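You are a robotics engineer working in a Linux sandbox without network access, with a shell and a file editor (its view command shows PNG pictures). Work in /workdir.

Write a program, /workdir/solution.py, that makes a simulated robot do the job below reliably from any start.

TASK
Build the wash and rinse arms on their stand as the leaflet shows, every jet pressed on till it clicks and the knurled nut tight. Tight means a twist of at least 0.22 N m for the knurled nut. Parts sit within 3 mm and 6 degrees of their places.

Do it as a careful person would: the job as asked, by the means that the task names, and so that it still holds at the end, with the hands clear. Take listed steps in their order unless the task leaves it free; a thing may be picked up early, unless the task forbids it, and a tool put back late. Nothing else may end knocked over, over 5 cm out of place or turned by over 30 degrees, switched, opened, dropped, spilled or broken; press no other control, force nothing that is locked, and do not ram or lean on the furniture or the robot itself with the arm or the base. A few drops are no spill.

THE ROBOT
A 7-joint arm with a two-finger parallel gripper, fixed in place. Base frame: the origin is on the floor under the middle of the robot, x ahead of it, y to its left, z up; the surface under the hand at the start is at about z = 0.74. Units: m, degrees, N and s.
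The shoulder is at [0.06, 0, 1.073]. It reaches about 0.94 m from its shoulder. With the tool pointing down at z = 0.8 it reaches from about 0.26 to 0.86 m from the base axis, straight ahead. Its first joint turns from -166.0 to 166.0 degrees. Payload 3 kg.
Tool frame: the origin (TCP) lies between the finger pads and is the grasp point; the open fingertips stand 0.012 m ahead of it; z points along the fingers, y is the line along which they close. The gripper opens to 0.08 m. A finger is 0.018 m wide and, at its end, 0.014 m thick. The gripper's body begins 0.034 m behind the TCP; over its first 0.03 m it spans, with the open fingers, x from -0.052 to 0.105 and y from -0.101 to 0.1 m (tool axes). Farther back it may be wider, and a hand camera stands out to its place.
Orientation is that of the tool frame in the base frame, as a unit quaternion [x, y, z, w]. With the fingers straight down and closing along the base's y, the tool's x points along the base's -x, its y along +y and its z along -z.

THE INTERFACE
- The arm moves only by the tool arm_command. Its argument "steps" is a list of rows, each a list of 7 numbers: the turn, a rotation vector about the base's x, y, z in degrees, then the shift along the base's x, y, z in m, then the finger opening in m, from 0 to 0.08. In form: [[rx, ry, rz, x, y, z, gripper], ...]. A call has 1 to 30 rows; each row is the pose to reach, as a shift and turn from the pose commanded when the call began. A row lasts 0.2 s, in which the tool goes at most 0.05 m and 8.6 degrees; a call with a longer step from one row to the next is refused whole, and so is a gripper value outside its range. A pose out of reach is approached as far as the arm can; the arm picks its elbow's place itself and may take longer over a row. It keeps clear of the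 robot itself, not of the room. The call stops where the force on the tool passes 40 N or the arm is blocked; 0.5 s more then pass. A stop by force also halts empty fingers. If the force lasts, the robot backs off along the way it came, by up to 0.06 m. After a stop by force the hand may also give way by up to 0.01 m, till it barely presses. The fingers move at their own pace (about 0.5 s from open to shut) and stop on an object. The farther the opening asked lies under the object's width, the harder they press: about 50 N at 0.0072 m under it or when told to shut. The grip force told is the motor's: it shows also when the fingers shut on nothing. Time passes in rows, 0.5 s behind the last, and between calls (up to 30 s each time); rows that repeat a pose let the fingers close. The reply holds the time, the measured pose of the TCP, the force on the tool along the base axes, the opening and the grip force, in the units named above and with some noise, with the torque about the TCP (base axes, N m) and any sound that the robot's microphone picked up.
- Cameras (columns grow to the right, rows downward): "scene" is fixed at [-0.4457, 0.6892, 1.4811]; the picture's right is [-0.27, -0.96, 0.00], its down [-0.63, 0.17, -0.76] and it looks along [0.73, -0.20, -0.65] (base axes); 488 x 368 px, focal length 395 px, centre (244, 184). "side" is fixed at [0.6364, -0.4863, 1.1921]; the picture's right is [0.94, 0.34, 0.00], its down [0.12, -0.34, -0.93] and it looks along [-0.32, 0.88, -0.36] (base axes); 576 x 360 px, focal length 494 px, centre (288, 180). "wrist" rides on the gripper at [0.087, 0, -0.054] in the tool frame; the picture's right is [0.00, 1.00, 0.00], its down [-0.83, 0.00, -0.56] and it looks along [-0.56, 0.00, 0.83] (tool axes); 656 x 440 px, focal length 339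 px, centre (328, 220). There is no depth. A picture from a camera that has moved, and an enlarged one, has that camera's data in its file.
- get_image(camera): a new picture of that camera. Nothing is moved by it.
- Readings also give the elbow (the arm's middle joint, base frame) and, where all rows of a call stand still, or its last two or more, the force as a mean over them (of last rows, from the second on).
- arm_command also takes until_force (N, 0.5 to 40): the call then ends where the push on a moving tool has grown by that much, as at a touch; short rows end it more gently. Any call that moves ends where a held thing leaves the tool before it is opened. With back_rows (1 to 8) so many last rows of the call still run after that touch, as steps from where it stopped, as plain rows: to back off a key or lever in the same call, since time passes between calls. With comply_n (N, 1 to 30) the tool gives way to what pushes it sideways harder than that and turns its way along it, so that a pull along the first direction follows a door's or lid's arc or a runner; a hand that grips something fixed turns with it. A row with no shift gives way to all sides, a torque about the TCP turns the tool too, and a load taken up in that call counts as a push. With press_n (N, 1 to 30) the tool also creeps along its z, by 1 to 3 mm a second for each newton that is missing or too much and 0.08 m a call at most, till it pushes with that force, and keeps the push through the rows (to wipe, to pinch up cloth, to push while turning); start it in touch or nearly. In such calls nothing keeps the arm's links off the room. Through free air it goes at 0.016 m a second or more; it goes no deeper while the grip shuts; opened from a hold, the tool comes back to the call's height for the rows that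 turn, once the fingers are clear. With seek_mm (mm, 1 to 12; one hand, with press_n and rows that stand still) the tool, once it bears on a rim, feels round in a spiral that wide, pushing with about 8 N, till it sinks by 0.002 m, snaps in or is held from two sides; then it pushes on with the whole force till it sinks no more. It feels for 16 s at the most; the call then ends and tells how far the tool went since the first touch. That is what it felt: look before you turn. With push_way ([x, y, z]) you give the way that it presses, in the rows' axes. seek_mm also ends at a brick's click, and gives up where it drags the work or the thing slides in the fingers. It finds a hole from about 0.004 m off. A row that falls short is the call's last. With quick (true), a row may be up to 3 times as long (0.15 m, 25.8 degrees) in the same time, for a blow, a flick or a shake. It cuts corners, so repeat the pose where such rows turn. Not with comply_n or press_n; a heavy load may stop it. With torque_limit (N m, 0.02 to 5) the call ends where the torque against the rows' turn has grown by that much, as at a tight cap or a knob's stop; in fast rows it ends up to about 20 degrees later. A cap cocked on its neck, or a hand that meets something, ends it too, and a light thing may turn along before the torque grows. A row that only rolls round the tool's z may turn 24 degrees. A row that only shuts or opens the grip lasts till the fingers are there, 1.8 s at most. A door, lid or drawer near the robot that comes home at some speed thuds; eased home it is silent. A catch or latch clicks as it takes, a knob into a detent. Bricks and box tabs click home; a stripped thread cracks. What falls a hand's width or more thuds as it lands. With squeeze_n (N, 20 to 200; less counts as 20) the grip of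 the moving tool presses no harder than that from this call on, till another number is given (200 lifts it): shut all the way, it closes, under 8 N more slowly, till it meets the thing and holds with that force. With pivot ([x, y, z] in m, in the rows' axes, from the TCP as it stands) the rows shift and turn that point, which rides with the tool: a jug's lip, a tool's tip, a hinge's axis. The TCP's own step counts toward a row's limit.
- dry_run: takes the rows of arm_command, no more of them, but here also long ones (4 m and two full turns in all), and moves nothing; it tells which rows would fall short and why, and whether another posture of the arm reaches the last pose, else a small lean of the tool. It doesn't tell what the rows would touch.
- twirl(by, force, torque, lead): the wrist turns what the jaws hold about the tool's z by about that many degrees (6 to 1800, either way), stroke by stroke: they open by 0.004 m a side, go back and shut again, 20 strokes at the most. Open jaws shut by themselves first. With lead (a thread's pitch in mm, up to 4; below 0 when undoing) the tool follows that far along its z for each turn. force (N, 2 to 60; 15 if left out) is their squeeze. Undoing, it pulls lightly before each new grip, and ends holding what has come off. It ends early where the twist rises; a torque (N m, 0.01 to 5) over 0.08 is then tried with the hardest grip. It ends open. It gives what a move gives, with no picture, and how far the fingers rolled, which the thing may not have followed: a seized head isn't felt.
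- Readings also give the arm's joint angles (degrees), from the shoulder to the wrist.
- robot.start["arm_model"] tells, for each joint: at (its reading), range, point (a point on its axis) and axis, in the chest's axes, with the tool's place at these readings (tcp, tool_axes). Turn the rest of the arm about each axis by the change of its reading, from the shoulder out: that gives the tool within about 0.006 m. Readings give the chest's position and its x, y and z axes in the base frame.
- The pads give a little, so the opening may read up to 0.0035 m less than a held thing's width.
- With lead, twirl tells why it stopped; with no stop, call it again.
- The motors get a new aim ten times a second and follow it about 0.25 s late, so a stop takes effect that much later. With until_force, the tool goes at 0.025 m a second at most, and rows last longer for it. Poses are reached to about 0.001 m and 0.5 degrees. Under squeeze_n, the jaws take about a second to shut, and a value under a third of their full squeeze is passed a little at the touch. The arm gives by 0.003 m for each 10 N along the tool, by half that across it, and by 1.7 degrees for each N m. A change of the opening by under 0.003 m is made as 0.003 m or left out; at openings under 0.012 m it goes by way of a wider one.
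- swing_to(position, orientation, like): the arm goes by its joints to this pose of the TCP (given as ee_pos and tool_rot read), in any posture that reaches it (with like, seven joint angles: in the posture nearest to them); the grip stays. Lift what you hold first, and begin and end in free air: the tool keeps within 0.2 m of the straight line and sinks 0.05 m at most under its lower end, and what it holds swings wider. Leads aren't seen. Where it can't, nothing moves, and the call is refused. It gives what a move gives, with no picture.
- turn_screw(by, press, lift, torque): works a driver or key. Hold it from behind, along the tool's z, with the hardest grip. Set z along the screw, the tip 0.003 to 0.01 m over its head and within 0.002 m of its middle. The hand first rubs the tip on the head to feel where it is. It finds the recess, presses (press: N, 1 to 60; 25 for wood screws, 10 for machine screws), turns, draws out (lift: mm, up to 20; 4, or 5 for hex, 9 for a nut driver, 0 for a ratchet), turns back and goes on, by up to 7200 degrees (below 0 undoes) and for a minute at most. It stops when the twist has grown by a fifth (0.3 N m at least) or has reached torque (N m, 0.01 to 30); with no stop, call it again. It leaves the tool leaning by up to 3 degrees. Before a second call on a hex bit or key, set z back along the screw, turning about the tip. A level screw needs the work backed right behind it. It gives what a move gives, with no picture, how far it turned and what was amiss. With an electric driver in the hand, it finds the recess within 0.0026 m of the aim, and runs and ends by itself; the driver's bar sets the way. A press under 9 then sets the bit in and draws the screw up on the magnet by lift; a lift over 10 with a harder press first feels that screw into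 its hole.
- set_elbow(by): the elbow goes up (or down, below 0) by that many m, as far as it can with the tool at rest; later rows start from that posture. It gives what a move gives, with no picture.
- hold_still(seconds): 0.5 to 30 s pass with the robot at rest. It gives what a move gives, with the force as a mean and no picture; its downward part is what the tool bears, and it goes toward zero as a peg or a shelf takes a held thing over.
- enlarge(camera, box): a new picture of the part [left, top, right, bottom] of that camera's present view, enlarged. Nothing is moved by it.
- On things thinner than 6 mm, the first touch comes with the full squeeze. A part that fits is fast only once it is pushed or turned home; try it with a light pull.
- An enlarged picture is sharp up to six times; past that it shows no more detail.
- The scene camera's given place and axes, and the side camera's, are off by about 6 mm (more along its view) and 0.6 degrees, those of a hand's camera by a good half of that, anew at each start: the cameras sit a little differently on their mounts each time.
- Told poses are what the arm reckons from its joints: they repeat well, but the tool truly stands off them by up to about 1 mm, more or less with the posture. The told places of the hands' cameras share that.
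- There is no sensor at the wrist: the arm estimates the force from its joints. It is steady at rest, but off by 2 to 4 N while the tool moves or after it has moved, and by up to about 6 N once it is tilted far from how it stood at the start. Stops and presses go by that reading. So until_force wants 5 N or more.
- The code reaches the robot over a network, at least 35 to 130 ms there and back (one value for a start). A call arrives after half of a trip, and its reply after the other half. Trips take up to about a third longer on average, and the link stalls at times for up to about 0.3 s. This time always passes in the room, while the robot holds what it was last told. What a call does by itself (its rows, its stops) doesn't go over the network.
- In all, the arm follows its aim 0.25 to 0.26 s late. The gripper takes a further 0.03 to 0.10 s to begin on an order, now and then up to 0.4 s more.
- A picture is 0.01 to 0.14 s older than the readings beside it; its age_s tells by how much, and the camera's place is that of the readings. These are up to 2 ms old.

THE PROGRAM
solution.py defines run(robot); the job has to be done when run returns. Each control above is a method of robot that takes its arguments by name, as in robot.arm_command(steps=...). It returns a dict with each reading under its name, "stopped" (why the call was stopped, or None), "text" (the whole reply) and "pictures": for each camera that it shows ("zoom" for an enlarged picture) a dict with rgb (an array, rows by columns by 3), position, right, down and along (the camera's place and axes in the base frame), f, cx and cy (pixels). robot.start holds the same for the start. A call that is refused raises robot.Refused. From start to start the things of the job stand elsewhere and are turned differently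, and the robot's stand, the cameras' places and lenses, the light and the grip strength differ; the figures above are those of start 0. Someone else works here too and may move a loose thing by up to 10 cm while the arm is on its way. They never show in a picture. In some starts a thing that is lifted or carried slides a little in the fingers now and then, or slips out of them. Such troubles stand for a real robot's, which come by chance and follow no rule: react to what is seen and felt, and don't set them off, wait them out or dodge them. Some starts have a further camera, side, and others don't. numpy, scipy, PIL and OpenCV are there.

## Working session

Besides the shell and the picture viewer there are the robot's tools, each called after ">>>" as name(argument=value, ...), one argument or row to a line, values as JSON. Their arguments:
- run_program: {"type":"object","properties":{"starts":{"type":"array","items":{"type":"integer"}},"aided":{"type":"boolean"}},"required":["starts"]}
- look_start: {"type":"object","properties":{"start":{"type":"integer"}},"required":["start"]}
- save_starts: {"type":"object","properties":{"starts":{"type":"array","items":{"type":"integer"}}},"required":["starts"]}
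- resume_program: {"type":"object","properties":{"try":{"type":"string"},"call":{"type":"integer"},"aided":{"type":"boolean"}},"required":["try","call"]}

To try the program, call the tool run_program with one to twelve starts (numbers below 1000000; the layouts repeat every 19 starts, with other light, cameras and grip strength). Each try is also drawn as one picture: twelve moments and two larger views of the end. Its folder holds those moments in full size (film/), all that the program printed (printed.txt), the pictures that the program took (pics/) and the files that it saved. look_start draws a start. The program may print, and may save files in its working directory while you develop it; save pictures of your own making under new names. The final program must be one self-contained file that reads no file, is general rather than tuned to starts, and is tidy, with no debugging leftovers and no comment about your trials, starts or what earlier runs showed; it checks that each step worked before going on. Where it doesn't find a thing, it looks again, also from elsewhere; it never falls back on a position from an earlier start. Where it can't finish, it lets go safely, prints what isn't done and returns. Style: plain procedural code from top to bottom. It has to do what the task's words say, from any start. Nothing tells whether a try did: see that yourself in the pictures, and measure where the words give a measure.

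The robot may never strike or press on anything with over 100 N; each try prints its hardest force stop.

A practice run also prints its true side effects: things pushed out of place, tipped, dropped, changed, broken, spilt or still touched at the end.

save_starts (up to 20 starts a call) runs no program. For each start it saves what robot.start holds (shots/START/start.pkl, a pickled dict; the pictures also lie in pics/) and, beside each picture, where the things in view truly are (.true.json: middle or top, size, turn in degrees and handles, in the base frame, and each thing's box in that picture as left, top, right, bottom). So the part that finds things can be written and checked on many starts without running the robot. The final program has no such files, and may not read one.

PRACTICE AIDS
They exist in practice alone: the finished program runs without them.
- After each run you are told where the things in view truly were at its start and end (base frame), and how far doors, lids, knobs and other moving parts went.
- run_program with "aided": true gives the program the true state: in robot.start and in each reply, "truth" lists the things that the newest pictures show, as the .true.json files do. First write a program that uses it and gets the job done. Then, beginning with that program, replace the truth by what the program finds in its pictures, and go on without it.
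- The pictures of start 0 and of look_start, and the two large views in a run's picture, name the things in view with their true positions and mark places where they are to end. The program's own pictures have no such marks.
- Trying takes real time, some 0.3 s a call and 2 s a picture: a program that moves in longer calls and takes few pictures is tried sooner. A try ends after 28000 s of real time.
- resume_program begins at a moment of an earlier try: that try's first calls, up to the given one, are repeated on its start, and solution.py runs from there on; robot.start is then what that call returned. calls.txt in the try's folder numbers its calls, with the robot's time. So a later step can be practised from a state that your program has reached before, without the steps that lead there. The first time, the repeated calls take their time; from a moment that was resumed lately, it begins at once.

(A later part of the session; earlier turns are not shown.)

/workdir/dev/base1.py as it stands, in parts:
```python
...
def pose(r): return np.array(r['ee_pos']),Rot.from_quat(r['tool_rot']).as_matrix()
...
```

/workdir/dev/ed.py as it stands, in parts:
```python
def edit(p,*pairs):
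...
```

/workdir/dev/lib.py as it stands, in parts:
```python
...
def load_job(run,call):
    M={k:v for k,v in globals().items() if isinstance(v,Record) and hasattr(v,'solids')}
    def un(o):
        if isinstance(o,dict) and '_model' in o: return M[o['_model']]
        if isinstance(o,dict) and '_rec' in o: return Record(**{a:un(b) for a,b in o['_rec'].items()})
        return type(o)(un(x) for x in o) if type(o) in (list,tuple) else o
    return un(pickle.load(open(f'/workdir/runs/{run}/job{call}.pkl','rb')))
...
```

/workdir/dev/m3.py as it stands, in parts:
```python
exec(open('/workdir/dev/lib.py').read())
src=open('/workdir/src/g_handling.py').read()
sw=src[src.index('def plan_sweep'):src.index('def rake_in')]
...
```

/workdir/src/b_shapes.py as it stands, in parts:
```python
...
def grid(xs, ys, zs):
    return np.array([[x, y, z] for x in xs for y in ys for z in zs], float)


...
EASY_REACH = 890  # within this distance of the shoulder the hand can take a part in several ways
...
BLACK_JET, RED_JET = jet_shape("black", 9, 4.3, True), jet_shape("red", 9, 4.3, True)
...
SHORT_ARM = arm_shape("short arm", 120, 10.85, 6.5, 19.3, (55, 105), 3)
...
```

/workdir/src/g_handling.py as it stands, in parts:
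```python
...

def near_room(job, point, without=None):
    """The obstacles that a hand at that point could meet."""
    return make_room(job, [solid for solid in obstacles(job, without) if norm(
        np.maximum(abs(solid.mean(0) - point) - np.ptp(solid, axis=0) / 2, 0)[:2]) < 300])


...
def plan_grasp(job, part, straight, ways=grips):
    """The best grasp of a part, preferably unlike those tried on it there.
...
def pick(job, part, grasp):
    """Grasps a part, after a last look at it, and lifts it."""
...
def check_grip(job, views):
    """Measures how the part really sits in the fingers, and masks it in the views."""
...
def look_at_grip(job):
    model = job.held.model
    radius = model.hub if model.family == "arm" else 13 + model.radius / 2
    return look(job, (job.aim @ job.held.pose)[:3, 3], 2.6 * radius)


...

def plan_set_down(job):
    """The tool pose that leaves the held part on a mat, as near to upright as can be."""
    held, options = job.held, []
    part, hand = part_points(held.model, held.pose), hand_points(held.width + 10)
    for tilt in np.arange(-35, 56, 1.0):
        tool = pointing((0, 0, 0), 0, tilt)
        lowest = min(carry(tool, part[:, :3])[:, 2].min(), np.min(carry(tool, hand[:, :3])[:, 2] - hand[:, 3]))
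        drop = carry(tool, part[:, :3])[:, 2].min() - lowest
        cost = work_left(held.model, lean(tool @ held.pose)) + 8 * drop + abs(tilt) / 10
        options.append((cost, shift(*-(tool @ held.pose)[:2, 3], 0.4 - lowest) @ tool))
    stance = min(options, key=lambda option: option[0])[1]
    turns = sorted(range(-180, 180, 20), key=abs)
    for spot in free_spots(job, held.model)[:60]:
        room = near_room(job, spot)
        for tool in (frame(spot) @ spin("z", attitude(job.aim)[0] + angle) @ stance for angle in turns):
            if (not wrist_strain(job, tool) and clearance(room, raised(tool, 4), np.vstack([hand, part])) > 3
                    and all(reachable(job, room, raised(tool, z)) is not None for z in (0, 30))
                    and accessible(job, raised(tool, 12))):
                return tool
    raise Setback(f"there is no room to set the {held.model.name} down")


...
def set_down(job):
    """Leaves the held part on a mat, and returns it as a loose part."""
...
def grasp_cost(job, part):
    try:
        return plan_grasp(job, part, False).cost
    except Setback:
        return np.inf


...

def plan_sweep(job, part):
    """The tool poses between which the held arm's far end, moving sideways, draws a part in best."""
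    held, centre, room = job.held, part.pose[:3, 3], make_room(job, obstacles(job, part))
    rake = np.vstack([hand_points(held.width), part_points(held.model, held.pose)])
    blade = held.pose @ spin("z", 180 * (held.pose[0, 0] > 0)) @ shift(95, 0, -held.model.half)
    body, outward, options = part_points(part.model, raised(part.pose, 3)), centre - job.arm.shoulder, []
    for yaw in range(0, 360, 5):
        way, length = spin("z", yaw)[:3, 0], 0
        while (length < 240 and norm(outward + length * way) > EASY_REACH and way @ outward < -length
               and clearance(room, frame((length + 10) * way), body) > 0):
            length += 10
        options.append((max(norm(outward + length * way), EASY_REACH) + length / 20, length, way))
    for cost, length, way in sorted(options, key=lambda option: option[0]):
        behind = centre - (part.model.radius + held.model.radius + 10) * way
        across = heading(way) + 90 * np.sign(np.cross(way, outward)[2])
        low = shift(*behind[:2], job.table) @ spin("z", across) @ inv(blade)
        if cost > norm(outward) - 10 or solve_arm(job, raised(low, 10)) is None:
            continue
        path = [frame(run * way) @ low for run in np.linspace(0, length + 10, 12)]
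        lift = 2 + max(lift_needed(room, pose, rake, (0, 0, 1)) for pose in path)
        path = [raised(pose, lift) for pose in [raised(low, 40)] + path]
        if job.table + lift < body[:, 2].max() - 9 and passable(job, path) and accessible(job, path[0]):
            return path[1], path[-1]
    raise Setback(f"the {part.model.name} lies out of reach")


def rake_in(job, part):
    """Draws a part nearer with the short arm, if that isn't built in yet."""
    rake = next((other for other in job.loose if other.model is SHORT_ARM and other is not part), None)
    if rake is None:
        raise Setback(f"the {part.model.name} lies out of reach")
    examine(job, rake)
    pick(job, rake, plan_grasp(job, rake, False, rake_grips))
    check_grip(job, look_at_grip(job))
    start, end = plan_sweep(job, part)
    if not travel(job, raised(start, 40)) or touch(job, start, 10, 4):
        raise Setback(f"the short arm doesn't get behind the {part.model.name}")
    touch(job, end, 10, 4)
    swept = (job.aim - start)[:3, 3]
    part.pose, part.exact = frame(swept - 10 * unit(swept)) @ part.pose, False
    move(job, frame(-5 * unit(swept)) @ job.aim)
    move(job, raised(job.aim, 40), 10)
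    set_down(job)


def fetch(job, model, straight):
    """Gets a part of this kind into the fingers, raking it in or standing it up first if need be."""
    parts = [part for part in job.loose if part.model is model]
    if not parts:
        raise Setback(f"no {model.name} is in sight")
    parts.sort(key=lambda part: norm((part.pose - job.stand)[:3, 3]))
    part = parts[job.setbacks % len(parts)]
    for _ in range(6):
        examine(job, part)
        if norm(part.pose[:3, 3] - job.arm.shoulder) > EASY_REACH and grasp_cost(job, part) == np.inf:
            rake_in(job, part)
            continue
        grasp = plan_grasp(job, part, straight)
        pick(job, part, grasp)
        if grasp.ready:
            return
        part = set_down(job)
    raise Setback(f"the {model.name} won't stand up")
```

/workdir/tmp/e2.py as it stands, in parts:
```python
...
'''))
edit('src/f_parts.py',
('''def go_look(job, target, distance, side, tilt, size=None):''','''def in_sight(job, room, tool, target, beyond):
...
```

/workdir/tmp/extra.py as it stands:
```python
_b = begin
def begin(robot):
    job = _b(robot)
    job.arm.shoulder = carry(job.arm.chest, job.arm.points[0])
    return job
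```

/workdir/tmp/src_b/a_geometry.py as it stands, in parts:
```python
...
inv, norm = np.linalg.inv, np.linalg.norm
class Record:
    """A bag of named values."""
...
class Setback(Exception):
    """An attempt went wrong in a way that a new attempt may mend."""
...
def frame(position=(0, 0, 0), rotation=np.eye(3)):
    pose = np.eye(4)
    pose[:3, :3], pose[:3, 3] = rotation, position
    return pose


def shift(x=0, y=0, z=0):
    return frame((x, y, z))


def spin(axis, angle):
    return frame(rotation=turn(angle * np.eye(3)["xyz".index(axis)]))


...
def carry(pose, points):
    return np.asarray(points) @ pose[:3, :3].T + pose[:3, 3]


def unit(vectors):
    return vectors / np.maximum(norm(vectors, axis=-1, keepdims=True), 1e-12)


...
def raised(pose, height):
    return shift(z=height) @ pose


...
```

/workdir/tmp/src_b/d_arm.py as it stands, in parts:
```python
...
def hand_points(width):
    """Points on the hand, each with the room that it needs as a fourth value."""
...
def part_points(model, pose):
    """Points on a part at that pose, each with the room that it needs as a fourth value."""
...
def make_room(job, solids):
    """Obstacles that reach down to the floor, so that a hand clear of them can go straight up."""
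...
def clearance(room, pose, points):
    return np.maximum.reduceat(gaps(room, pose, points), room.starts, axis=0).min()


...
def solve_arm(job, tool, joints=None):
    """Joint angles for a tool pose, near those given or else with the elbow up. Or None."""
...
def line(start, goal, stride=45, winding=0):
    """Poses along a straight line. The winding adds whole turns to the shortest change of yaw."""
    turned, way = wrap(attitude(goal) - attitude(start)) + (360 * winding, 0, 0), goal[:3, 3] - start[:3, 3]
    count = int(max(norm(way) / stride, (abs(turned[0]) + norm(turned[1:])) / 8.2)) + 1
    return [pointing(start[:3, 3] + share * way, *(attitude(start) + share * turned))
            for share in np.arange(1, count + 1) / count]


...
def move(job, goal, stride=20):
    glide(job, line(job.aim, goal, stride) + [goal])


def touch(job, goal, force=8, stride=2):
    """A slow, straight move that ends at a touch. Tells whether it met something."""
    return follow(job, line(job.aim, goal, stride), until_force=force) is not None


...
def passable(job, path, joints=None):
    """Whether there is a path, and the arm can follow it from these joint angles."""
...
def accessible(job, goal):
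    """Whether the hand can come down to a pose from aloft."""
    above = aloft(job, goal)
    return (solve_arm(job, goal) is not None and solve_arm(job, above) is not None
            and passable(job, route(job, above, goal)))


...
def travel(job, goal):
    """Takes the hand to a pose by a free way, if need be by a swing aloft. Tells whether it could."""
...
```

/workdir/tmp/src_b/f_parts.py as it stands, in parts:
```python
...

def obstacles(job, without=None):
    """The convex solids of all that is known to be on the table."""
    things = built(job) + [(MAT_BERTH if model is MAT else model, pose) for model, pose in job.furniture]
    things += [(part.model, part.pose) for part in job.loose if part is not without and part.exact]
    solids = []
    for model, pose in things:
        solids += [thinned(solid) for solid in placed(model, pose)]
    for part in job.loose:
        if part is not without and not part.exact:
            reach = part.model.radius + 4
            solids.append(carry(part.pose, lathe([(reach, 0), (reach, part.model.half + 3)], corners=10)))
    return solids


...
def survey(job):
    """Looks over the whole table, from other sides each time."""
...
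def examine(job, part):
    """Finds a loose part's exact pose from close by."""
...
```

```bash
cd /workdir && python3 - <<'E'
import sys
sys.path.insert(0,'dev')
from ed import edit
s=open('src/g_handling.py').read()
a=s.index('def plan_sweep'); b=s.index('def fetch')
s=s[:a]+'''def far_out(job, part):
    return norm(part.pose[:3, 3] - job.arm.shoulder) > EASY_REACH


def plan_sweep(job, part):
    """The tool poses between which the held arm's far end, moving sideways, draws a part in best.

    Other jets that lie far out may be swept along.
    """
    held, centre, outward = job.held, part.pose[:3, 3], part.pose[:3, 3] - job.arm.shoulder
    strays = [other for other in job.loose if other.model.family == "jet" and far_out(job, other)]
    room, lane = make_room(job, obstacles(job)), make_room(job, obstacles(job, part, *strays))
    rake = np.vstack([hand_points(held.width), part_points(held.model, held.pose)])
    blade = held.pose @ spin("z", 180 * (held.pose[0, 0] > 0)) @ shift(95, 0, -held.model.half)
    body, options = part_points(part.model, raised(part.pose, 3)), []
    for yaw, height, _ in grid(range(0, 360, 5), (2.5, 10.5), [0]):  # just over the table, or over the mats
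        way, length = spin("z", yaw)[:3, 0], 0
        behind = centre - (part.model.radius + held.model.radius + 10) * way
        across = yaw + 90 * np.sign(np.cross(way, outward)[2])
        start = shift(*behind[:2], job.table + height) @ spin("z", across) @ inv(blade)
        if start[2, 3] - held.model.half > body[:, 2].max() or clearance(room, start, rake) < 0:
            continue
        while (length < min(240, -way @ outward) and norm(outward + length * way) > EASY_REACH - 20
               and clearance(lane, frame((length + 10) * way), body) > 0
               and clearance(lane, frame((length + 20) * way) @ start, rake) > 0):
            length += 10
        if norm(outward + length * way) < norm(outward) - 15 and solve_arm(job, start) is not None:
            cost = max(norm(outward + length * way), EASY_REACH - 20) + length / 20 + height / 2
            options.append((cost, start, frame((length + 10) * way) @ start))
    for _, start, end in sorted(options, key=lambda option: option[0]):
        if passable(job, [raised(start, 40)] + line(start, end)) and accessible(job, raised(start, 40)):
            return start, end
    raise Setback(f"the {part.model.name} lies out of reach")


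def rake_in(job, part):
    """Draws a part nearer with the short arm, if that isn't built in yet, and looks over the table anew."""
    rake = next((other for other in job.loose if other.model is SHORT_ARM and other is not part), None)
    if rake is None:
        raise Setback(f"the {part.model.name} lies out of reach")
    examine(job, rake)
    pick(job, rake, plan_grasp(job, rake, False, rake_grips))
    check_grip(job, look_at_grip(job))
    start, end = plan_sweep(job, part)
    if not travel(job, raised(start, 40)) or touch(job, start, 10, 4):
        raise Setback(f"the short arm doesn't get behind the {part.model.name}")
    touch(job, end, 10, 4)
    move(job, frame(5 * unit((start - end)[:3, 3])) @ job.aim)
    move(job, raised(job.aim, 40), 10)
    set_down(job)
    survey(job)


'''+s[b:]
open('src/g_handling.py','w').write(s)
edit('src/g_handling.py',
('''def near_room(job, point, without=None):''','''def near_room(job, point, *without):'''),
('''obstacles(job, without) if''','''obstacles(job, *without) if'''),
('''        if norm(part.pose[:3, 3] - job.arm.shoulder) > EASY_REACH and grasp_cost(job, part) == np.inf:
            rake_in(job, part)
            continue
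''','''        if far_out(job, part) and grasp_cost(job, part) == np.inf:
            rake_in(job, part)
            raise Setback(f"the {model.name} had to be raked in")
'''),
(''', if that isn't built in yet, and looks over the table anew."""''',''', if that isn't built in yet."""'''),
('''    set_down(job)
    survey(job)
''','''    set_down(job)
'''),
('''raking it in or standing it up first if need be."""''','''standing it up first if need be."""'''),
('''        if start[2, 3] - held.model.half > body[:, 2].max() or clearance(room, start, rake) < 0:
''','''        if job.table + height + 8 > body[:, 2].max() or clearance(room, start, rake) < 0:
'''))
edit('src/f_parts.py',
('''def obstacles(job, without=None):
    """The convex solids of all that is known to be on the table."""
''','''def obstacles(job, *without):
    """The convex solids of all that is known to be on the table, but for these loose parts."""
'''),
('''if part is not without and part.exact]''','''if part not in without and part.exact]'''),
('''if part is not without and not part.exact:''','''if part not in without and not part.exact:'''))
E
grep -n "obstacles(job, \|near_room(" src/*.py | cut -c1-150
cat > dev/m5.py <<'E'
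exec(open('/workdir/dev/lib.py').read())
for run,call,model in (('029_start25',503,BLACK_JET),('040_start2025',442,RED_JET)):
    job=load_job(run,call); job.arm.shoulder=carry(job.arm.chest,job.arm.points[0]); job.reading={'joint angles':[50,10,0,105,0,60,0]}
    part=[p for p in job.loose if p.model is model][0]; part.exact=True
    job.loose=[p for p in job.loose if p.model is not SHORT_ARM]
    job.held=Record(model=SHORT_ARM,pose=inv(shift(100)@spin('y',25)@spin('x',180)@shift(z=-7.5)),width=21)
    rel=lambda p:(inv(job.stand)@p)[:3,3]
    for k in range(3):
        t=time.time()
        try: a,b=plan_sweep(job,part)
        except Setback as e: print(e); break
        s=(b-a)[:3,3]; part.pose=frame(s-10*unit(s))@part.pose
        print(run,rel(a),rel(b)-rel(a),rel(a@job.held.pose)[2].round(1),rel(part.pose),'%.0f'%norm(part.pose[:3,3]-job.arm.shoulder),'%.1fs'%(time.time()-t))
        if not far_out(job,part): break
E
python3 dev/m5.py; ./resume.sh 029_start25 503 tmp/extra.py
```

```text
src/f_parts.py:9:def obstacles(job, *without):
src/g_handling.py:39:def near_room(job, point, *without):
src/g_handling.py:41:    return make_room(job, [solid for solid in obstacles(job, *without) if norm(
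src/g_handling.py:72:    room, options, best = near_room(job, part.pose[:3, 3], part), [], Record(cost=np.inf)
src/g_handling.py:180:        room = near_room(job, spot)
src/g_handling.py:240:    room, lane = make_room(job, obstacles(job)), make_room(job, obstacles(job, part, *strays))
src/h_assembly.py:46:    held, (target, entry), room = job.held, seat(job, step), near_room(job, job.stand[:3, 3])
src/h_assembly.py:113:    top, room = carry(seat(job, step)[0], (0, 0, step[0].half + 12)), near_room(job, job.stand[:3, 3])
029_start25 [-366.64  106.24   23.81] [   7.12 -249.9    -0.  ] 17.0 [-557.03 -169.64    9.51] 876 3.8s
040_start2025 [-509.02  -61.55   16.06] [79.64 -7.6  -0.  ] 9.3 [-390.29  126.19    9.77] 948 4.3s
040_start2025 [-219.8    20.71   24.06] [-162.21 -190.23   -0.  ] 17.3 [-546.01  -56.43    9.77] 914 1.8s
040_start2025 [-611.81 -245.81   16.06] [ 68.84 -12.7   -0.  ] 9.3 [-487.    -67.32    9.77] 867 4.0s
1894 solution.py
```

```bash
cd /workdir; ls; ls src; cat build.sh; cat resume.sh; cat tmp/extra.py; wc -l src/* solution.py
```

```text
build.sh
dev
mont.py
montage.py
pics
resume.sh
runs
shots
show.sh
solution.py
src
start0
tmp
truths.py
a_geometry.py
b_shapes.py
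c_pictures.py
d_arm.py
e_scene.py
f_parts.py
g_handling.py
h_assembly.py
y_main.py
#!/bin/bash
cd /workdir; if [ "$1" = final ]; then cat src/[a-y]*.py > solution.py; else cat src/[a-y]*.py dev/z_log.py $1 > solution.py; fi; python3 -m py_compile solution.py && wc -l solution.py; rm -rf __pycache__
#!/bin/bash
# usage: resume.sh runfolder call  -> builds a dev solution that goes on from that STEP
cd /workdir; python3 - "$1" "$2" <<'P'
import sys,base64
b=base64.b64encode(open(f'runs/{sys.argv[1]}/job{sys.argv[2]}.pkl','rb').read()).decode()
open('tmp/resume.py','w').write(f"""
import base64
def begin(robot):
    job = _undump(_pickle.loads(base64.b64decode('{b}'))); job.robot, job.reading = robot, robot.start
    _J.append(job); _N[0] = {sys.argv[2]}
    return job
""")
P
./build.sh "tmp/resume.py $3"
_b = begin
def begin(robot):
    job = _b(robot)
    job.arm.shoulder = carry(job.arm.chest, job.arm.points[0])
    return job
    94 src/a_geometry.py
   155 src/b_shapes.py
   275 src/c_pictures.py
   279 src/d_arm.py
   170 src/e_scene.py
   232 src/f_parts.py
   298 src/g_handling.py
   229 src/h_assembly.py
    56 src/y_main.py
  1894 solution.py
  3682 total
```

>>> resume_program(
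  try="runs/029_start25",
  call=503,
)

```text
start 25: the program ran to its end; ended at 1511 s after 432 calls; force stops 0; side effects: arm jet on the floor; picture: runs/044_start25/film.png
truly, at the start (base frame, m): spray arm stand middle [0.605, 0.152, 0.792], turned -92.0 degrees; thrust washer middle [0.75, 0.38, 0.758], turned -90.0 degrees; long wash arm middle [0.625, 0.502, 0.76], turned 0.0 degrees; spacer bush middle [0.685, -0.059, 0.759], turned -66.0 degrees; short rinse arm middle [0.609, -0.194, 0.758], turned -4.0 degrees; thrust washer middle [0.742, -0.081, 0.758], turned -94.0 degrees; black wash jet middle [0.714, 0.317, 0.749], turned -179.0 degrees; black wash jet middle [0.605, 0.345, 0.757], turned -151.0 degrees; black wash jet middle [0.428, 0.354, 0.749], turned 113.0 degrees; black wash jet middle [0.619, 0.552, 0.749], turned 135.0 degrees; black wash jet middle [0.53, 0.376, 0.757], turned 73.0 degrees; black wash jet middle [0.506, 0.33, 0.749], turned 106.0 degrees; red drive jet middle [0.682, 0.609, 0.749], turned -6.0 degrees; red drive jet middle [0.84, 0.377, 0.749], turned -5.0 degrees; blue rinse jet middle [0.581, -0.019, 0.749], turned 119.0 degrees; blue rinse jet middle [0.575, -0.123, 0.756], turned -76.0 degrees
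truly, at the end (base frame, m): spray arm stand middle [0.605, 0.152, 0.792], turned -92.0 degrees; thrust washer middle [0.75, 0.38, 0.758], turned -90.0 degrees; long wash arm middle [0.605, 0.152, 0.787], turned -91.0 degrees; spacer bush middle [0.685, -0.059, 0.759], turned -66.0 degrees; short rinse arm middle [0.656, -0.196, 0.758], turned 170.0 degrees; black wash jet middle [0.603, 0.072, 0.801], turned 149.0 degrees; black wash jet middle [0.604, 0.105, 0.801], turned -125.0 degrees; black wash jet middle [0.607, 0.232, 0.801], turned -73.0 degrees; black wash jet middle [0.067, 0.639, 0.009], turned -146.0 degrees; black wash jet middle [0.606, 0.199, 0.801], turned -73.0 degrees; black wash jet middle [0.602, 0.039, 0.801], turned 100.0 degrees; red drive jet middle [0.444, 0.622, 0.749], turned 10.0 degrees; red drive jet middle [0.84, 0.377, 0.749], turned -5.0 degrees; blue rinse jet middle [0.702, -0.139, 0.757], turned 119.0 degrees; blue rinse jet middle [0.577, -0.124, 0.756], turned -30.0 degrees; blue rinse jet middle [0.493, -0.119, 0.756], turned 23.0 degrees
Step 8: the black jet had to be raked in
Step 8: no black jet lies where one was seen
Step 8: no black jet lies where one was seen
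Step 8: no black jet lies where one was seen
Step 8: no black jet is in sight
Step 8: no black jet lies where one was seen
Step 8: no black jet is in sight
Step 8: the black jet had to be raked in
Step 8: no black jet is in sight
Not done: black jet, red jet, red jet, bush, short arm, blue jet, blue jet, blue jet, blue jet, washer, nut
```

View /workdir/runs/044_start25/film.png

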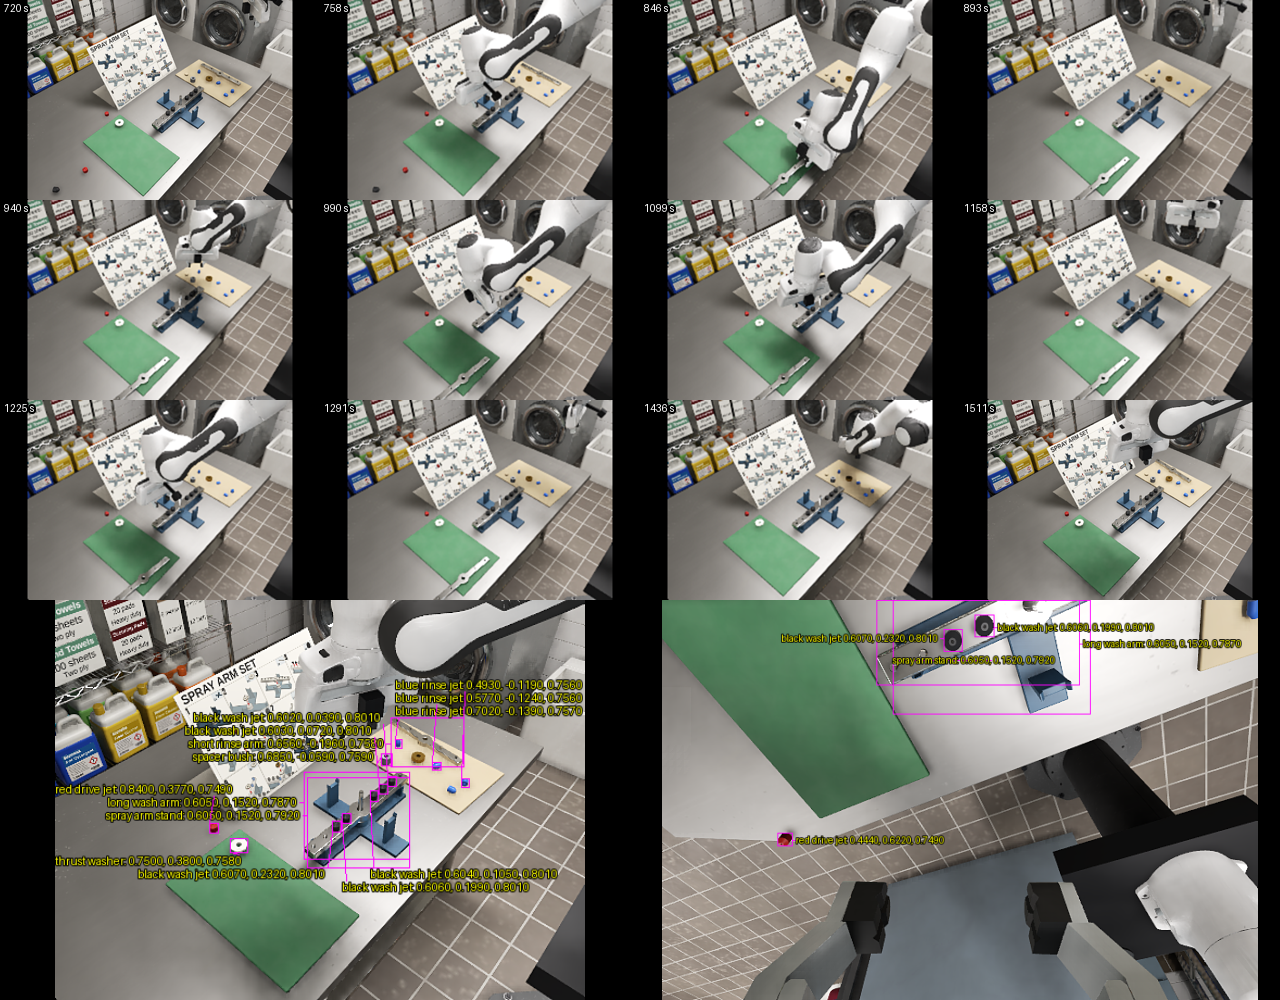

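```bash
cd /workdir; cat src/a_geometry.py src/d_arm.py src/e_scene.py
```

```text
"""Builds the wash and rinse arms on their stand, in the order of the leaflet.

Lengths are millimetres and angles degrees. A pose is a 4 x 4 matrix in the robot's base frame.
Things are found by matching models of them to the edges in the wrist camera's pictures.
"""
import cv2
import numpy as np
from scipy.optimize import least_squares
from scipy.spatial import ConvexHull
from scipy.spatial.transform import Rotation

inv, norm = np.linalg.inv, np.linalg.norm


class Record:
    """A bag of named values."""

    def __init__(self, **values):
        vars(self).update(values)


class Setback(Exception):
    """An attempt went wrong in a way that a new attempt may mend."""


# ---------------------------------------------------------------- poses

def frame(position=(0, 0, 0), rotation=np.eye(3)):
    pose = np.eye(4)
    pose[:3, :3], pose[:3, 3] = rotation, position
    return pose


def shift(x=0, y=0, z=0):
    return frame((x, y, z))


def spin(axis, angle):
    return frame(rotation=turn(angle * np.eye(3)["xyz".index(axis)]))


def turn(vector):
    return cv2.Rodrigues(np.radians(np.array(vector, float)))[0]


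def carry(pose, points):
    return np.asarray(points) @ pose[:3, :3].T + pose[:3, 3]


def unit(vectors):
    return vectors / np.maximum(norm(vectors, axis=-1, keepdims=True), 1e-12)


def nudge(pose, change):
    """The pose shifted by change[:3] and turned about its own origin by change[3:]."""
    return frame(pose[:3, 3] + change[:3], turn(change[3:]) @ pose[:3, :3])


def difference(pose, other):
    """The change that nudges the other pose onto this one."""
    rotation = Rotation.from_matrix(pose[:3, :3] @ other[:3, :3].T)
    return np.r_[pose[:3, 3] - other[:3, 3], rotation.as_rotvec(degrees=True)]


def heading(vector):
    return np.degrees(np.arctan2(vector[1], vector[0]))


def lean(pose):
    """How far a part's axis is off the vertical."""
    return np.degrees(np.arccos(np.clip(pose[2, 2], -1, 1)))


def level(pose):
    return frame(pose[:3, 3]) @ spin("z", heading(pose[:3, 0]))


def raised(pose, height):
    return shift(z=height) @ pose


def wrap(angle):
    return (angle + 180) % 360 - 180


def pointing(position, yaw, tilt=0, roll=0):
    """A tool pose with the camera towards yaw. A positive tilt raises the camera's side."""
    return frame(position) @ spin("z", yaw) @ spin("y", -tilt) @ spin("x", 180 + roll)


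def attitude(tool):
    """The yaw, tilt and roll of a tool pose."""
    flipped = Rotation.from_matrix(tool[:3, :3] * [1, -1, -1])
    return flipped.as_euler("ZYX", degrees=True) * [1, -1, 1]


# ---------------------------------------------------------------- the arm and the room for it

def fingers(width):
    """Each finger as two convex solids in the tool frame."""
    pad = grid((-9, 9), (0, 14.5), (-6, 12))
    root = np.vstack([grid((-9, 9), (4, 15), [-6]), grid((-11, 11), (4, 27), [-34])])
    return [(solid + [0, width / 2, 0]) * [1, side, 1] for side in (1, -1) for solid in (pad, root)]


def hand_points(width):
    """Points on the hand, each with the room that it needs as a fourth value."""
    tips = np.vstack([grid(np.linspace(-9, 9, 5), np.linspace(0, 14, 5), [12]),
                      grid((-9, 0, 9), (0, 7, 15), (3, -6)),
                      grid((-10, 0, 10), (4, 21), [-16]), grid((-11, 0, 11), (6, 27), [-26])])
    tips += [0, width / 2, 0]
    body = [grid(np.linspace(-19, 19, 5), np.linspace(-101, 101, 25), [-34])]
    body += [grid((-x, x), np.linspace(-101, 101, 21), [z]) for x, z in ((23, -45), (25, -58))]
    body += [grid((-x, x), np.linspace(-101, 101, 9), [z]) for x, z in ((28, -75), (32, -95))]
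    body += [grid(range(-52, -27, 4), range(-16, 17, 4), [-46]),
             grid([-52], (-16, 0, 16), (-58, -70, -83))]
    camera = [grid([x], (-12, 0, 12), [z]) for x, z in (
        (45, -88), (60, -81), (75, -75), (77, -64), (87, -57), (98, -51), (105, -61), (111, -71))]
    wrist = lathe([(50, z) for z in range(-110, -280, -40)], corners=8)
    groups = map(np.vstack, ([tips, tips * [1, -1, 1]], body, camera, [wrist]))
    return np.vstack([np.c_[points, np.full(len(points), room)] for points, room in zip(groups, (1, 3, 6, 15))])


def part_points(model, pose):
    """Points on a part at that pose, each with the room that it needs as a fourth value."""
    solids = [thinned(solid) for solid in model.solids]
    if model.family == "arm":
        solids += [model.solids[0] * (share, 1, 1) for share in np.arange(0.1, 1, 0.1)]
    points = np.vstack(solids)
    return np.c_[carry(pose, points), np.zeros(len(points))]


def make_room(job, solids):
    """Obstacles that reach down to the floor, so that a hand clear of them can go straight up."""
    planes = [np.array([[0, 0, 1, -job.table]])]
    for solid in solids:
        hull = faces(np.vstack([solid, solid * [1, 1, 0]]))
        planes.append(np.vstack([hull[hull[:, 2] > -0.5], (0, 0, 1, -solid[:, 2].max())]))
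    starts = np.cumsum([0] + [len(group) for group in planes[:-1]])
    return Record(planes=np.vstack(planes).astype(np.float32), starts=starts)


def gaps(room, pose, points):
    """How much room points (with their needs) that ride on a pose have to spare over each plane."""
    places = np.c_[carry(pose, points[:, :3]), np.ones(len(points))].astype(np.float32)
    return room.planes @ places.T - points[:, 3].astype(np.float32)


def clearance(room, pose, points):
    return np.maximum.reduceat(gaps(room, pose, points), room.starts, axis=0).min()


def lift_needed(room, pose, points, up):
    """How far the points have to go along a direction to be clear."""
    spare, rates = gaps(room, pose, points), np.maximum(room.planes[:, :3] @ up, 1e-4).astype(np.float32)
    return max(0.0, float(np.minimum.reduceat(-spare / rates[:, None], room.starts, axis=0).max()))


def arm_pose(job, joints):
    """The tool's pose, and each joint's point and axis, at these joint angles."""
    arm, link, points, axes = job.arm, job.arm.chest, [], []
    for angle, point, axis in zip(joints - arm.at, arm.points, arm.axes):
        points.append(carry(link, point))
        axes.append(link[:3, :3] @ axis)
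        rotation = turn(angle * axis)
        link = link @ frame(point - rotation @ point, rotation)
    return link @ arm.tool, np.array(points), np.array(axes)


def bearing(job, point):
    """The direction from the robot's shoulder to a point."""
    return heading(point - job.arm.shoulder)


def wrist_turn(job, tool):
    """About how far the last joint is from the middle of its range at a tool pose."""
    return wrap(bearing(job, tool[:3, 3]) + 180 - attitude(tool)[0] - job.arm.range[6].mean())


def wrist_strain(job, tool):
    """The cost of having the last joint near an end of its range."""
    return 3 * max(abs(wrist_turn(job, tool)) - 125, 0)


def solve_arm(job, tool, joints=None):
    """Joint angles for a tool pose, near those given or else with the elbow up. Or None."""
    low, high = job.arm.range.T + [[4, 4, 134, 26, 40, 8, 12], [-4, -4, -134, -6, -40, -8, -12]]
    if joints is None:
        joints = [bearing(job, tool[:3, 3]), 20, 0, 105, 0, 55, job.arm.range[6].mean() + wrist_turn(job, tool)]
    else:
        low, high = np.minimum(low, joints - 3), np.maximum(high, joints + 3)
    ease, scale = np.array([1, 1, 0.1, 1, 1, 1, 1]), np.array([0.2, 0.2, 0.2, 1, 1, 1])
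    for _ in range(30):
        joints = np.clip(joints, low, high)
        pose, points, axes = arm_pose(job, joints)
        error = scale * difference(tool, pose)
        if norm(error) < 0.05:
            return joints
        motion = (scale * np.c_[np.radians(np.cross(axes, pose[:3, 3] - points)), axes]).T
        step = ease * (motion.T @ np.linalg.solve(motion * ease @ motion.T + 1e-3 * np.eye(6), error))
        joints = joints + step * min(1, 25 / abs(step).max())
    return None


def reachable(job, room, tool, joints=None):
    """Joint angles for a tool pose at which the forearm is clear as well, or None."""
    joints = solve_arm(job, tool, joints)
    if joints is None:
        return None
    points = arm_pose(job, joints)[1]
    forearm = np.c_[np.linspace(points[3], points[5], 5), np.full(5, 75)]
    return joints if clearance(room, np.eye(4), forearm) > 0 else None


# ---------------------------------------------------------------- moving

def tool_pose(job):
    return frame(1000 * np.array(job.reading["ee_pos"]),
                 Rotation.from_quat(job.reading["tool_rot"]).as_matrix())


def take_reading(job, reading):
    """Notes a reply and its sounds, and checks that a held part is still there."""
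    job.reading = reading
    job.sounds += reading.get("heard", "") + " "
    if job.held and 1000 * reading["width"] < job.held.width - 4:
        job.held = None
        raise Setback("the part left the fingers")


def follow(job, path, **options):
    """Sends the tool through the poses, a row each. Returns why it stopped early, if it did."""
    for first in range(0, len(path), 20):
        start, changes = job.aim, [difference(pose, job.aim) for pose in path[first:first + 20]]
        rows = [[float(value) for value in (*change[3:], *change[:3] / 1000, job.opening / 1000)]
                for change in changes]
        reading = job.robot.arm_command(steps=rows, **options)
        job.aim, job.reading = nudge(start, changes[-1]), reading
        stopped = reading["stopped"] or ("the arm falls short" if "out of reach" in reading["text"] else None)
        if stopped:
            job.aim = tool_pose(job)
            if "row's line" in stopped:
                way = unit(changes[-1][:3])
                job.aim = frame(way * (way @ (job.aim - start)[:3, 3])) @ start
        take_reading(job, reading)
        if stopped:
            return stopped
    return None


def line(start, goal, stride=45, winding=0):
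    """Poses along a straight line. The winding adds whole turns to the shortest change of yaw."""
    turned, way = wrap(attitude(goal) - attitude(start)) + (360 * winding, 0, 0), goal[:3, 3] - start[:3, 3]
    count = int(max(norm(way) / stride, (abs(turned[0]) + norm(turned[1:])) / 8.2)) + 1
    return [pointing(start[:3, 3] + share * way, *(attitude(start) + share * turned))
            for share in np.arange(1, count + 1) / count]


def glide(job, path):
    """A move through free air."""
    stopped = follow(job, path)
    if stopped:
        raise Setback(stopped)


def move(job, goal, stride=20):
    glide(job, line(job.aim, goal, stride) + [goal])


def touch(job, goal, force=8, stride=2):
    """A slow, straight move that ends at a touch. Tells whether it met something."""
    return follow(job, line(job.aim, goal, stride), until_force=force) is not None


def set_opening(job, opening):
    job.opening = float(np.clip(opening, 0, 80))
    follow(job, [job.aim] * 3)


def ease_wrist(job):
    """Rolls the last joint back if it is at an end of its range, where it would stall the arm."""
    wrist, (low, high) = job.reading["joint angles"][6], job.arm.range[6]
    if not low + 3 < wrist < high - 3:
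        move(job, job.aim @ spin("z", -20 * np.sign(wrist - (low + high) / 2)))


def at_height(pose, z):
    return raised(pose, z - pose[2, 3])


def route(job, start, goal, winding=0):
    """A free path for the hand and what it holds: straight, or else up, across and down. Or None."""
    canopy = carry(job.stand, lathe([(210, 0), (210, 106)], corners=12))
    rooms = make_room(job, obstacles(job)), make_room(job, [canopy])
    points = hand_points(job.opening)
    if job.held:
        points = np.vstack([hand_points(job.held.width), part_points(job.held.model, job.held.pose)])
    for z in np.r_[0, np.arange(min(start[2, 3], goal[2, 3]), job.table + 360, 20)]:
        first, last = (at_height(end, max(z, end[2, 3])) for end in (start, goal))
        across = line(last, first, 15, -winding) + [last]
        if all(clearance(room, pose, points) > 8 for pose in across for room in rooms):
            legs = (start, first, 45, 0), (first, last, 45, winding), (last, goal, 45, 0)
            return sum((line(*leg) for leg in legs if leg[3] or not np.allclose(*leg[:2])), []) + [goal] * 2
    return None


def passable(job, path, joints=None):
    """Whether there is a path, and the arm can follow it from these joint angles."""
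    room = make_room(job, obstacles(job))
    for pose in path or ():
        joints = reachable(job, room, pose, joints)
        if joints is None:
            return False
    return bool(path)


def aloft(job, tool, radius=610):
    """A pose high over the table, where the arm may swing freely."""
    outward = shift(*job.arm.shoulder[:2], job.table + 340) @ spin("z", bearing(job, tool[:3, 3]))
    return pointing(carry(outward, (radius, 0, 0)), attitude(tool)[0])


def accessible(job, goal):
    """Whether the hand can come down to a pose from aloft."""
    above = aloft(job, goal)
    return (solve_arm(job, goal) is not None and solve_arm(job, above) is not None
            and passable(job, route(job, above, goal)))


def swing(job, tool):
    """Goes to a pose by the joints, into the posture with the elbow up. Tells whether it could."""
    joints = solve_arm(job, tool)
    if joints is None:
        return False
    try:
        if abs(job.reading["joint angles"][2]) > 30:
            take_reading(job, job.robot.set_elbow(by=0.3))
        reading = job.robot.swing_to(position=(tool[:3, 3] / 1000).tolist(), like=joints.tolist(),
                                     orientation=Rotation.from_matrix(tool[:3, :3]).as_quat().tolist())
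    except job.robot.Refused:
        return False
    job.reading = reading
    job.aim = tool_pose(job) if reading["stopped"] else tool
    take_reading(job, reading)
    if reading["stopped"]:
        raise Setback(reading["stopped"])
    return True


def direct_route(job, goal):
    """A route that the arm can follow from where it is, with the wrist within its range. Or None."""
    joints, (low, high) = np.array(job.reading["joint angles"], float), job.arm.range[6]
    turned = wrap(attitude(goal)[0] - attitude(job.aim)[0])
    wrist = joints[6] - turned + wrap(bearing(job, goal[:3, 3]) - bearing(job, job.aim[:3, 3]))
    winding = round((wrist - (low + high) / 2) / 360)
    path = route(job, job.aim, goal, winding)
    return path if passable(job, path, joints) else None


def travel(job, goal):
    """Takes the hand to a pose by a free way, if need be by a swing aloft. Tells whether it could."""
    if solve_arm(job, goal) is None:
        return False
    path = direct_route(job, goal)
    twisted = abs(job.reading["joint angles"][2]) > (75 if job.held else 55)
    if (path is None or twisted) and accessible(job, goal):
        away = route(job, job.aim, aloft(job, job.aim, UPRIGHT))
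        if away:
            glide(job, away)
            path = route(job, job.aim, goal) if swing(job, aloft(job, goal)) else direct_route(job, goal)
    if path:
        glide(job, path)
    return bool(path)


# ---------------------------------------------------------------- finding the stand

def colours(view):
    """The smoothed red, green and blue of a view."""
    return np.moveaxis(softened(view)[0] + 4, 2, 0)


def steel_blue(view):
    red, green, blue = colours(view)
    return (blue > 1.45 * red) & (green > 1.15 * red) & (blue > 1.1 * green) & (blue < 2 * green)


def spot_stand(job, views):
    """Likely poses of the stand, from the blue crosses in the views, with a score each."""
    area = make_area(shift(z=job.table), (-500, 1000), (-950, 950), 5)
    points = grid(np.arange(-170, 171, 5), np.arange(-145, 146, 5), [0])[:, :2]
    outside = np.minimum((abs(points) - (144, 25)).max(1), (abs(points) - (25, 120)).max(1))
    weight = (outside < 0) / np.sum(outside < 0) - 0.7 * (outside > 10) / np.sum(outside > 10)
    found = []
    for view in views:
        layer = np.nan_to_num(flatten(view, steel_blue(view), area, 12))
        found += sweep(area, [layer], points, lambda yaw: [weight], range(0, 180, 4))
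    return sorted(found, key=lambda entry: -entry[0])


def facing(stand, direction):
    """Of the stand's two like poses, the one whose y axis is nearer to that direction."""
    return stand if abs(wrap(heading(stand[:3, 1]) - direction)) < 90 else stand @ spin("z", 180)


def viewpoint(job, target, distance, side, tilt):
    """The tool pose that has the camera look at a target, from the robot's side turned by side."""
    tool = pointing((0, 0, 0), bearing(job, target) + 180 + side, tilt)
    return frame(target - carry(tool @ job.mount, (0, 0, distance))) @ tool


def sighting(view, found, jitter):
    """A fit in the camera's frame, with weights that allow for the jitter of the tool's pose."""
    lever = np.eye(6)
    lever[:3, 3:] = np.radians(np.cross(np.eye(3), (found.pose - view.tool)[:3, 3])).T
    spread = inv(found.firmness) + lever @ np.diag(np.repeat(jitter, 3) ** 2) @ lever.T
    return view.tool, inv(view.pose) @ found.pose, np.linalg.cholesky(inv(spread)).T


def find_pads(views):
    """The tool's pose as the pads show it."""
    tool, marks = views[0].tool, finger_marks(views[0].width)
    fits = [fit(marks, tool @ shift(z=z), views, (1.5, 1, 0.6), (1, 1, 2, 0.01, 0.01, 0.01), tool[:3, :3])
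            for z in np.arange(-9, 9.1, 1.5)]
    return best_of(fits)


def calibrate(job, stand_looks, finger_looks):
    """Finds how the wrist camera really sits, and the stand's pose, from looks at stand and fingers."""
    views, told_mount = sum(stand_looks + finger_looks, []), job.told_mount

    def told_misses(x):
        tools = [nudge(view.told, x[:6]) @ inv(nudge(told_mount, x[6:])) for view in views]
        return np.concatenate([difference(tool, view.read) * [1, 1, 1, 5, 5, 5]
                               for tool, view in zip(tools, views)] + [0.02 * x])

    def mount_misses(x):
        camera, stand = nudge(job.told_mount, x[:6]), nudge(job.stand, np.r_[x[6:9], 0, 0, x[9]])
        misses = [weights @ difference(tool @ camera @ seen, stand) for tool, seen, weights in stands]
        misses += [difference(tool @ camera @ seen, tool)[:3] / 0.2 for tool, seen in pads]
        return np.concatenate(misses + [x[:6] / [5, 5, 5, 0.4, 0.4, 0.4], [(stand[2, 3] - TABLE) / 3]])

    x = least_squares(told_misses, np.zeros(12)).x
    job.told_error, job.told_mount = x[:6], nudge(told_mount, x[6:])
    for reaches in ((12, 8, 5, 3, 1.5, 1), (2, 1, 0.7), (1, 0.7, 0.5)):
        stands, pads = [], []
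        for view in views:
            place_view(job, view)
        for group in stand_looks:
            found = fit(STAND, job.stand, group, reaches, (10, 10, 10, 2, 2, 3))
            if found.score > 0.4:
                stands.append(sighting(group[0], found, (0.2, 0.04)))
        if len(stands) < 3:
            raise Setback("the stand isn't seen clearly")
        for group in finger_looks if reaches[0] < 3 else ():
            found = find_pads(group)
            if found.score > 0.6:
                pads.append((group[0].tool, inv(group[0].pose) @ found.pose))
        x = least_squares(mount_misses, np.zeros(10), loss="soft_l1").x
        job.mount, job.stand = nudge(job.told_mount, x[:6]), nudge(job.stand, np.r_[x[6:9], 0, 0, x[9]])
    job.table = job.stand[2, 3]


def place_of(job, step):
    """A step's place on the stand, given how the arms that are on it have settled."""
    model, carrier, place = step
    return job.arms[carrier.name] @ place if carrier else job.arms.get(model.name, place)


def built(job, stand=None):
    """The stand and the parts on it, each with its pose."""
    stand = job.stand if stand is None else stand
    return [(STAND, stand)] + [(step[0], stand @ place_of(job, step)) for step in STEPS[:job.done]]


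def coming(job, stand):
    """The next part in its place, where it may already be."""
    return [(step[0], stand @ place_of(job, step)) for step in STEPS[job.done:job.done + 1]]


def fit_stand(job, views, guess, reaches, slack):
    """Fits the stand and the parts on it as one, but for what the next part may hide."""
    parts, guess = built(job, np.eye(4)), at_height(guess, job.table)
    whole = shape([solid for model, pose in parts for solid in placed(model, pose)],
                  [(carry(pose, loop), side) for model, pose in parts for loop, side in model.lines], STAND.floor)
    return fit(whole, guess, views, reaches, slack, others=coming(job, guess))


def search_stand(job):
    """Looks from high up, where the fixed cameras suggest and then all round, till the stand shows."""
    cameras = [camera for camera in job.robot.start["pictures"] if camera != "wrist"]
    views = [make_view(job.robot.get_image(camera=camera)["pictures"][camera]) for camera in cameras]
    targets = [pose[:3, 3] for _, pose in spot_stand(job, views + look(job))]
    targets += [carry(spin("z", angle), (600, 0, job.table)) for angle in range(90, -91, -30)]
    move(job, at_height(job.aim, max(job.aim[2, 3], job.table + 150)), 45)
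    move(job, aloft(job, job.aim, UPRIGHT), 45)
    for target in targets:
        if not swing(job, viewpoint(job, target, 480, 0, 8)):
            continue
        views = look(job)
        _, guess = spot_stand(job, views)[0]
        guess = facing(guess, bearing(job, guess[:3, 3]) if job.stand is None else heading(job.stand[:3, 1]))
        slack = (15, 15, 8 if job.home is None else 1, 0.001, 0.001, 5)
        fits = [fit_stand(job, views, guess @ frame(offset), (10, 6, 4, 3, 2), slack)
                for offset in grid(range(-24, 25, 12), range(-24, 25, 12), [0])]
        found = best_of(fits)
        if found.score > 0.42:
            job.stand = found.pose
            return views
    raise Setback("the stand isn't in sight")


def start_up(job):
    """Finds the stand, and calibrates the wrist camera on it and on the fingers."""
    stand_looks, finger_looks = [search_stand(job)], []
    for distance, side, tilt in ((270, 120, -10), (250, 55, 15), (270, -10, -15), (250, -70, 15)):
        stand_looks.append(go_look(job, carry(job.stand, (0, 0, 45)), distance, side, tilt, 150))
    for width in (25, 60):
        set_opening(job, width)
        finger_looks.append(look(job, job.aim[:3, 3], width + 15))
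    calibrate(job, [group for group in stand_looks if group], finger_looks)
    job.home = job.stand


def track_stand(job, views):
    """Brings the stand's pose up to date. Tells whether it is still about where it was."""
    found = fit_stand(job, views, job.stand, (5, 3, 1.5, 1), (3, 3, 0.4, 0.001, 0.001, 1))
    if found.score < 0.36:
        return False
    job.stand = fit(STAND, found.pose, views, (1.2, 0.9, 0.7), (1, 1, 0.3, 0.001, 0.001, 0.5),
                    others=built(job, found.pose)[1:] + coming(job, found.pose)).pose
    return True


def find_stand(job):
    """Looks whether the stand is in its place, and finds it anew if it isn't."""
    if job.setbacks % 3 == 2:  # a close look can be fooled, so now and then begin from high up
        search_stand(job)
    for side in (0, 50, -50):
        if track_stand(job, go_look(job, carry(job.stand, (0, 0, 45)), 280, side, 0, 200)):
            return
        search_stand(job)
    raise Setback("the stand isn't seen clearly")
```

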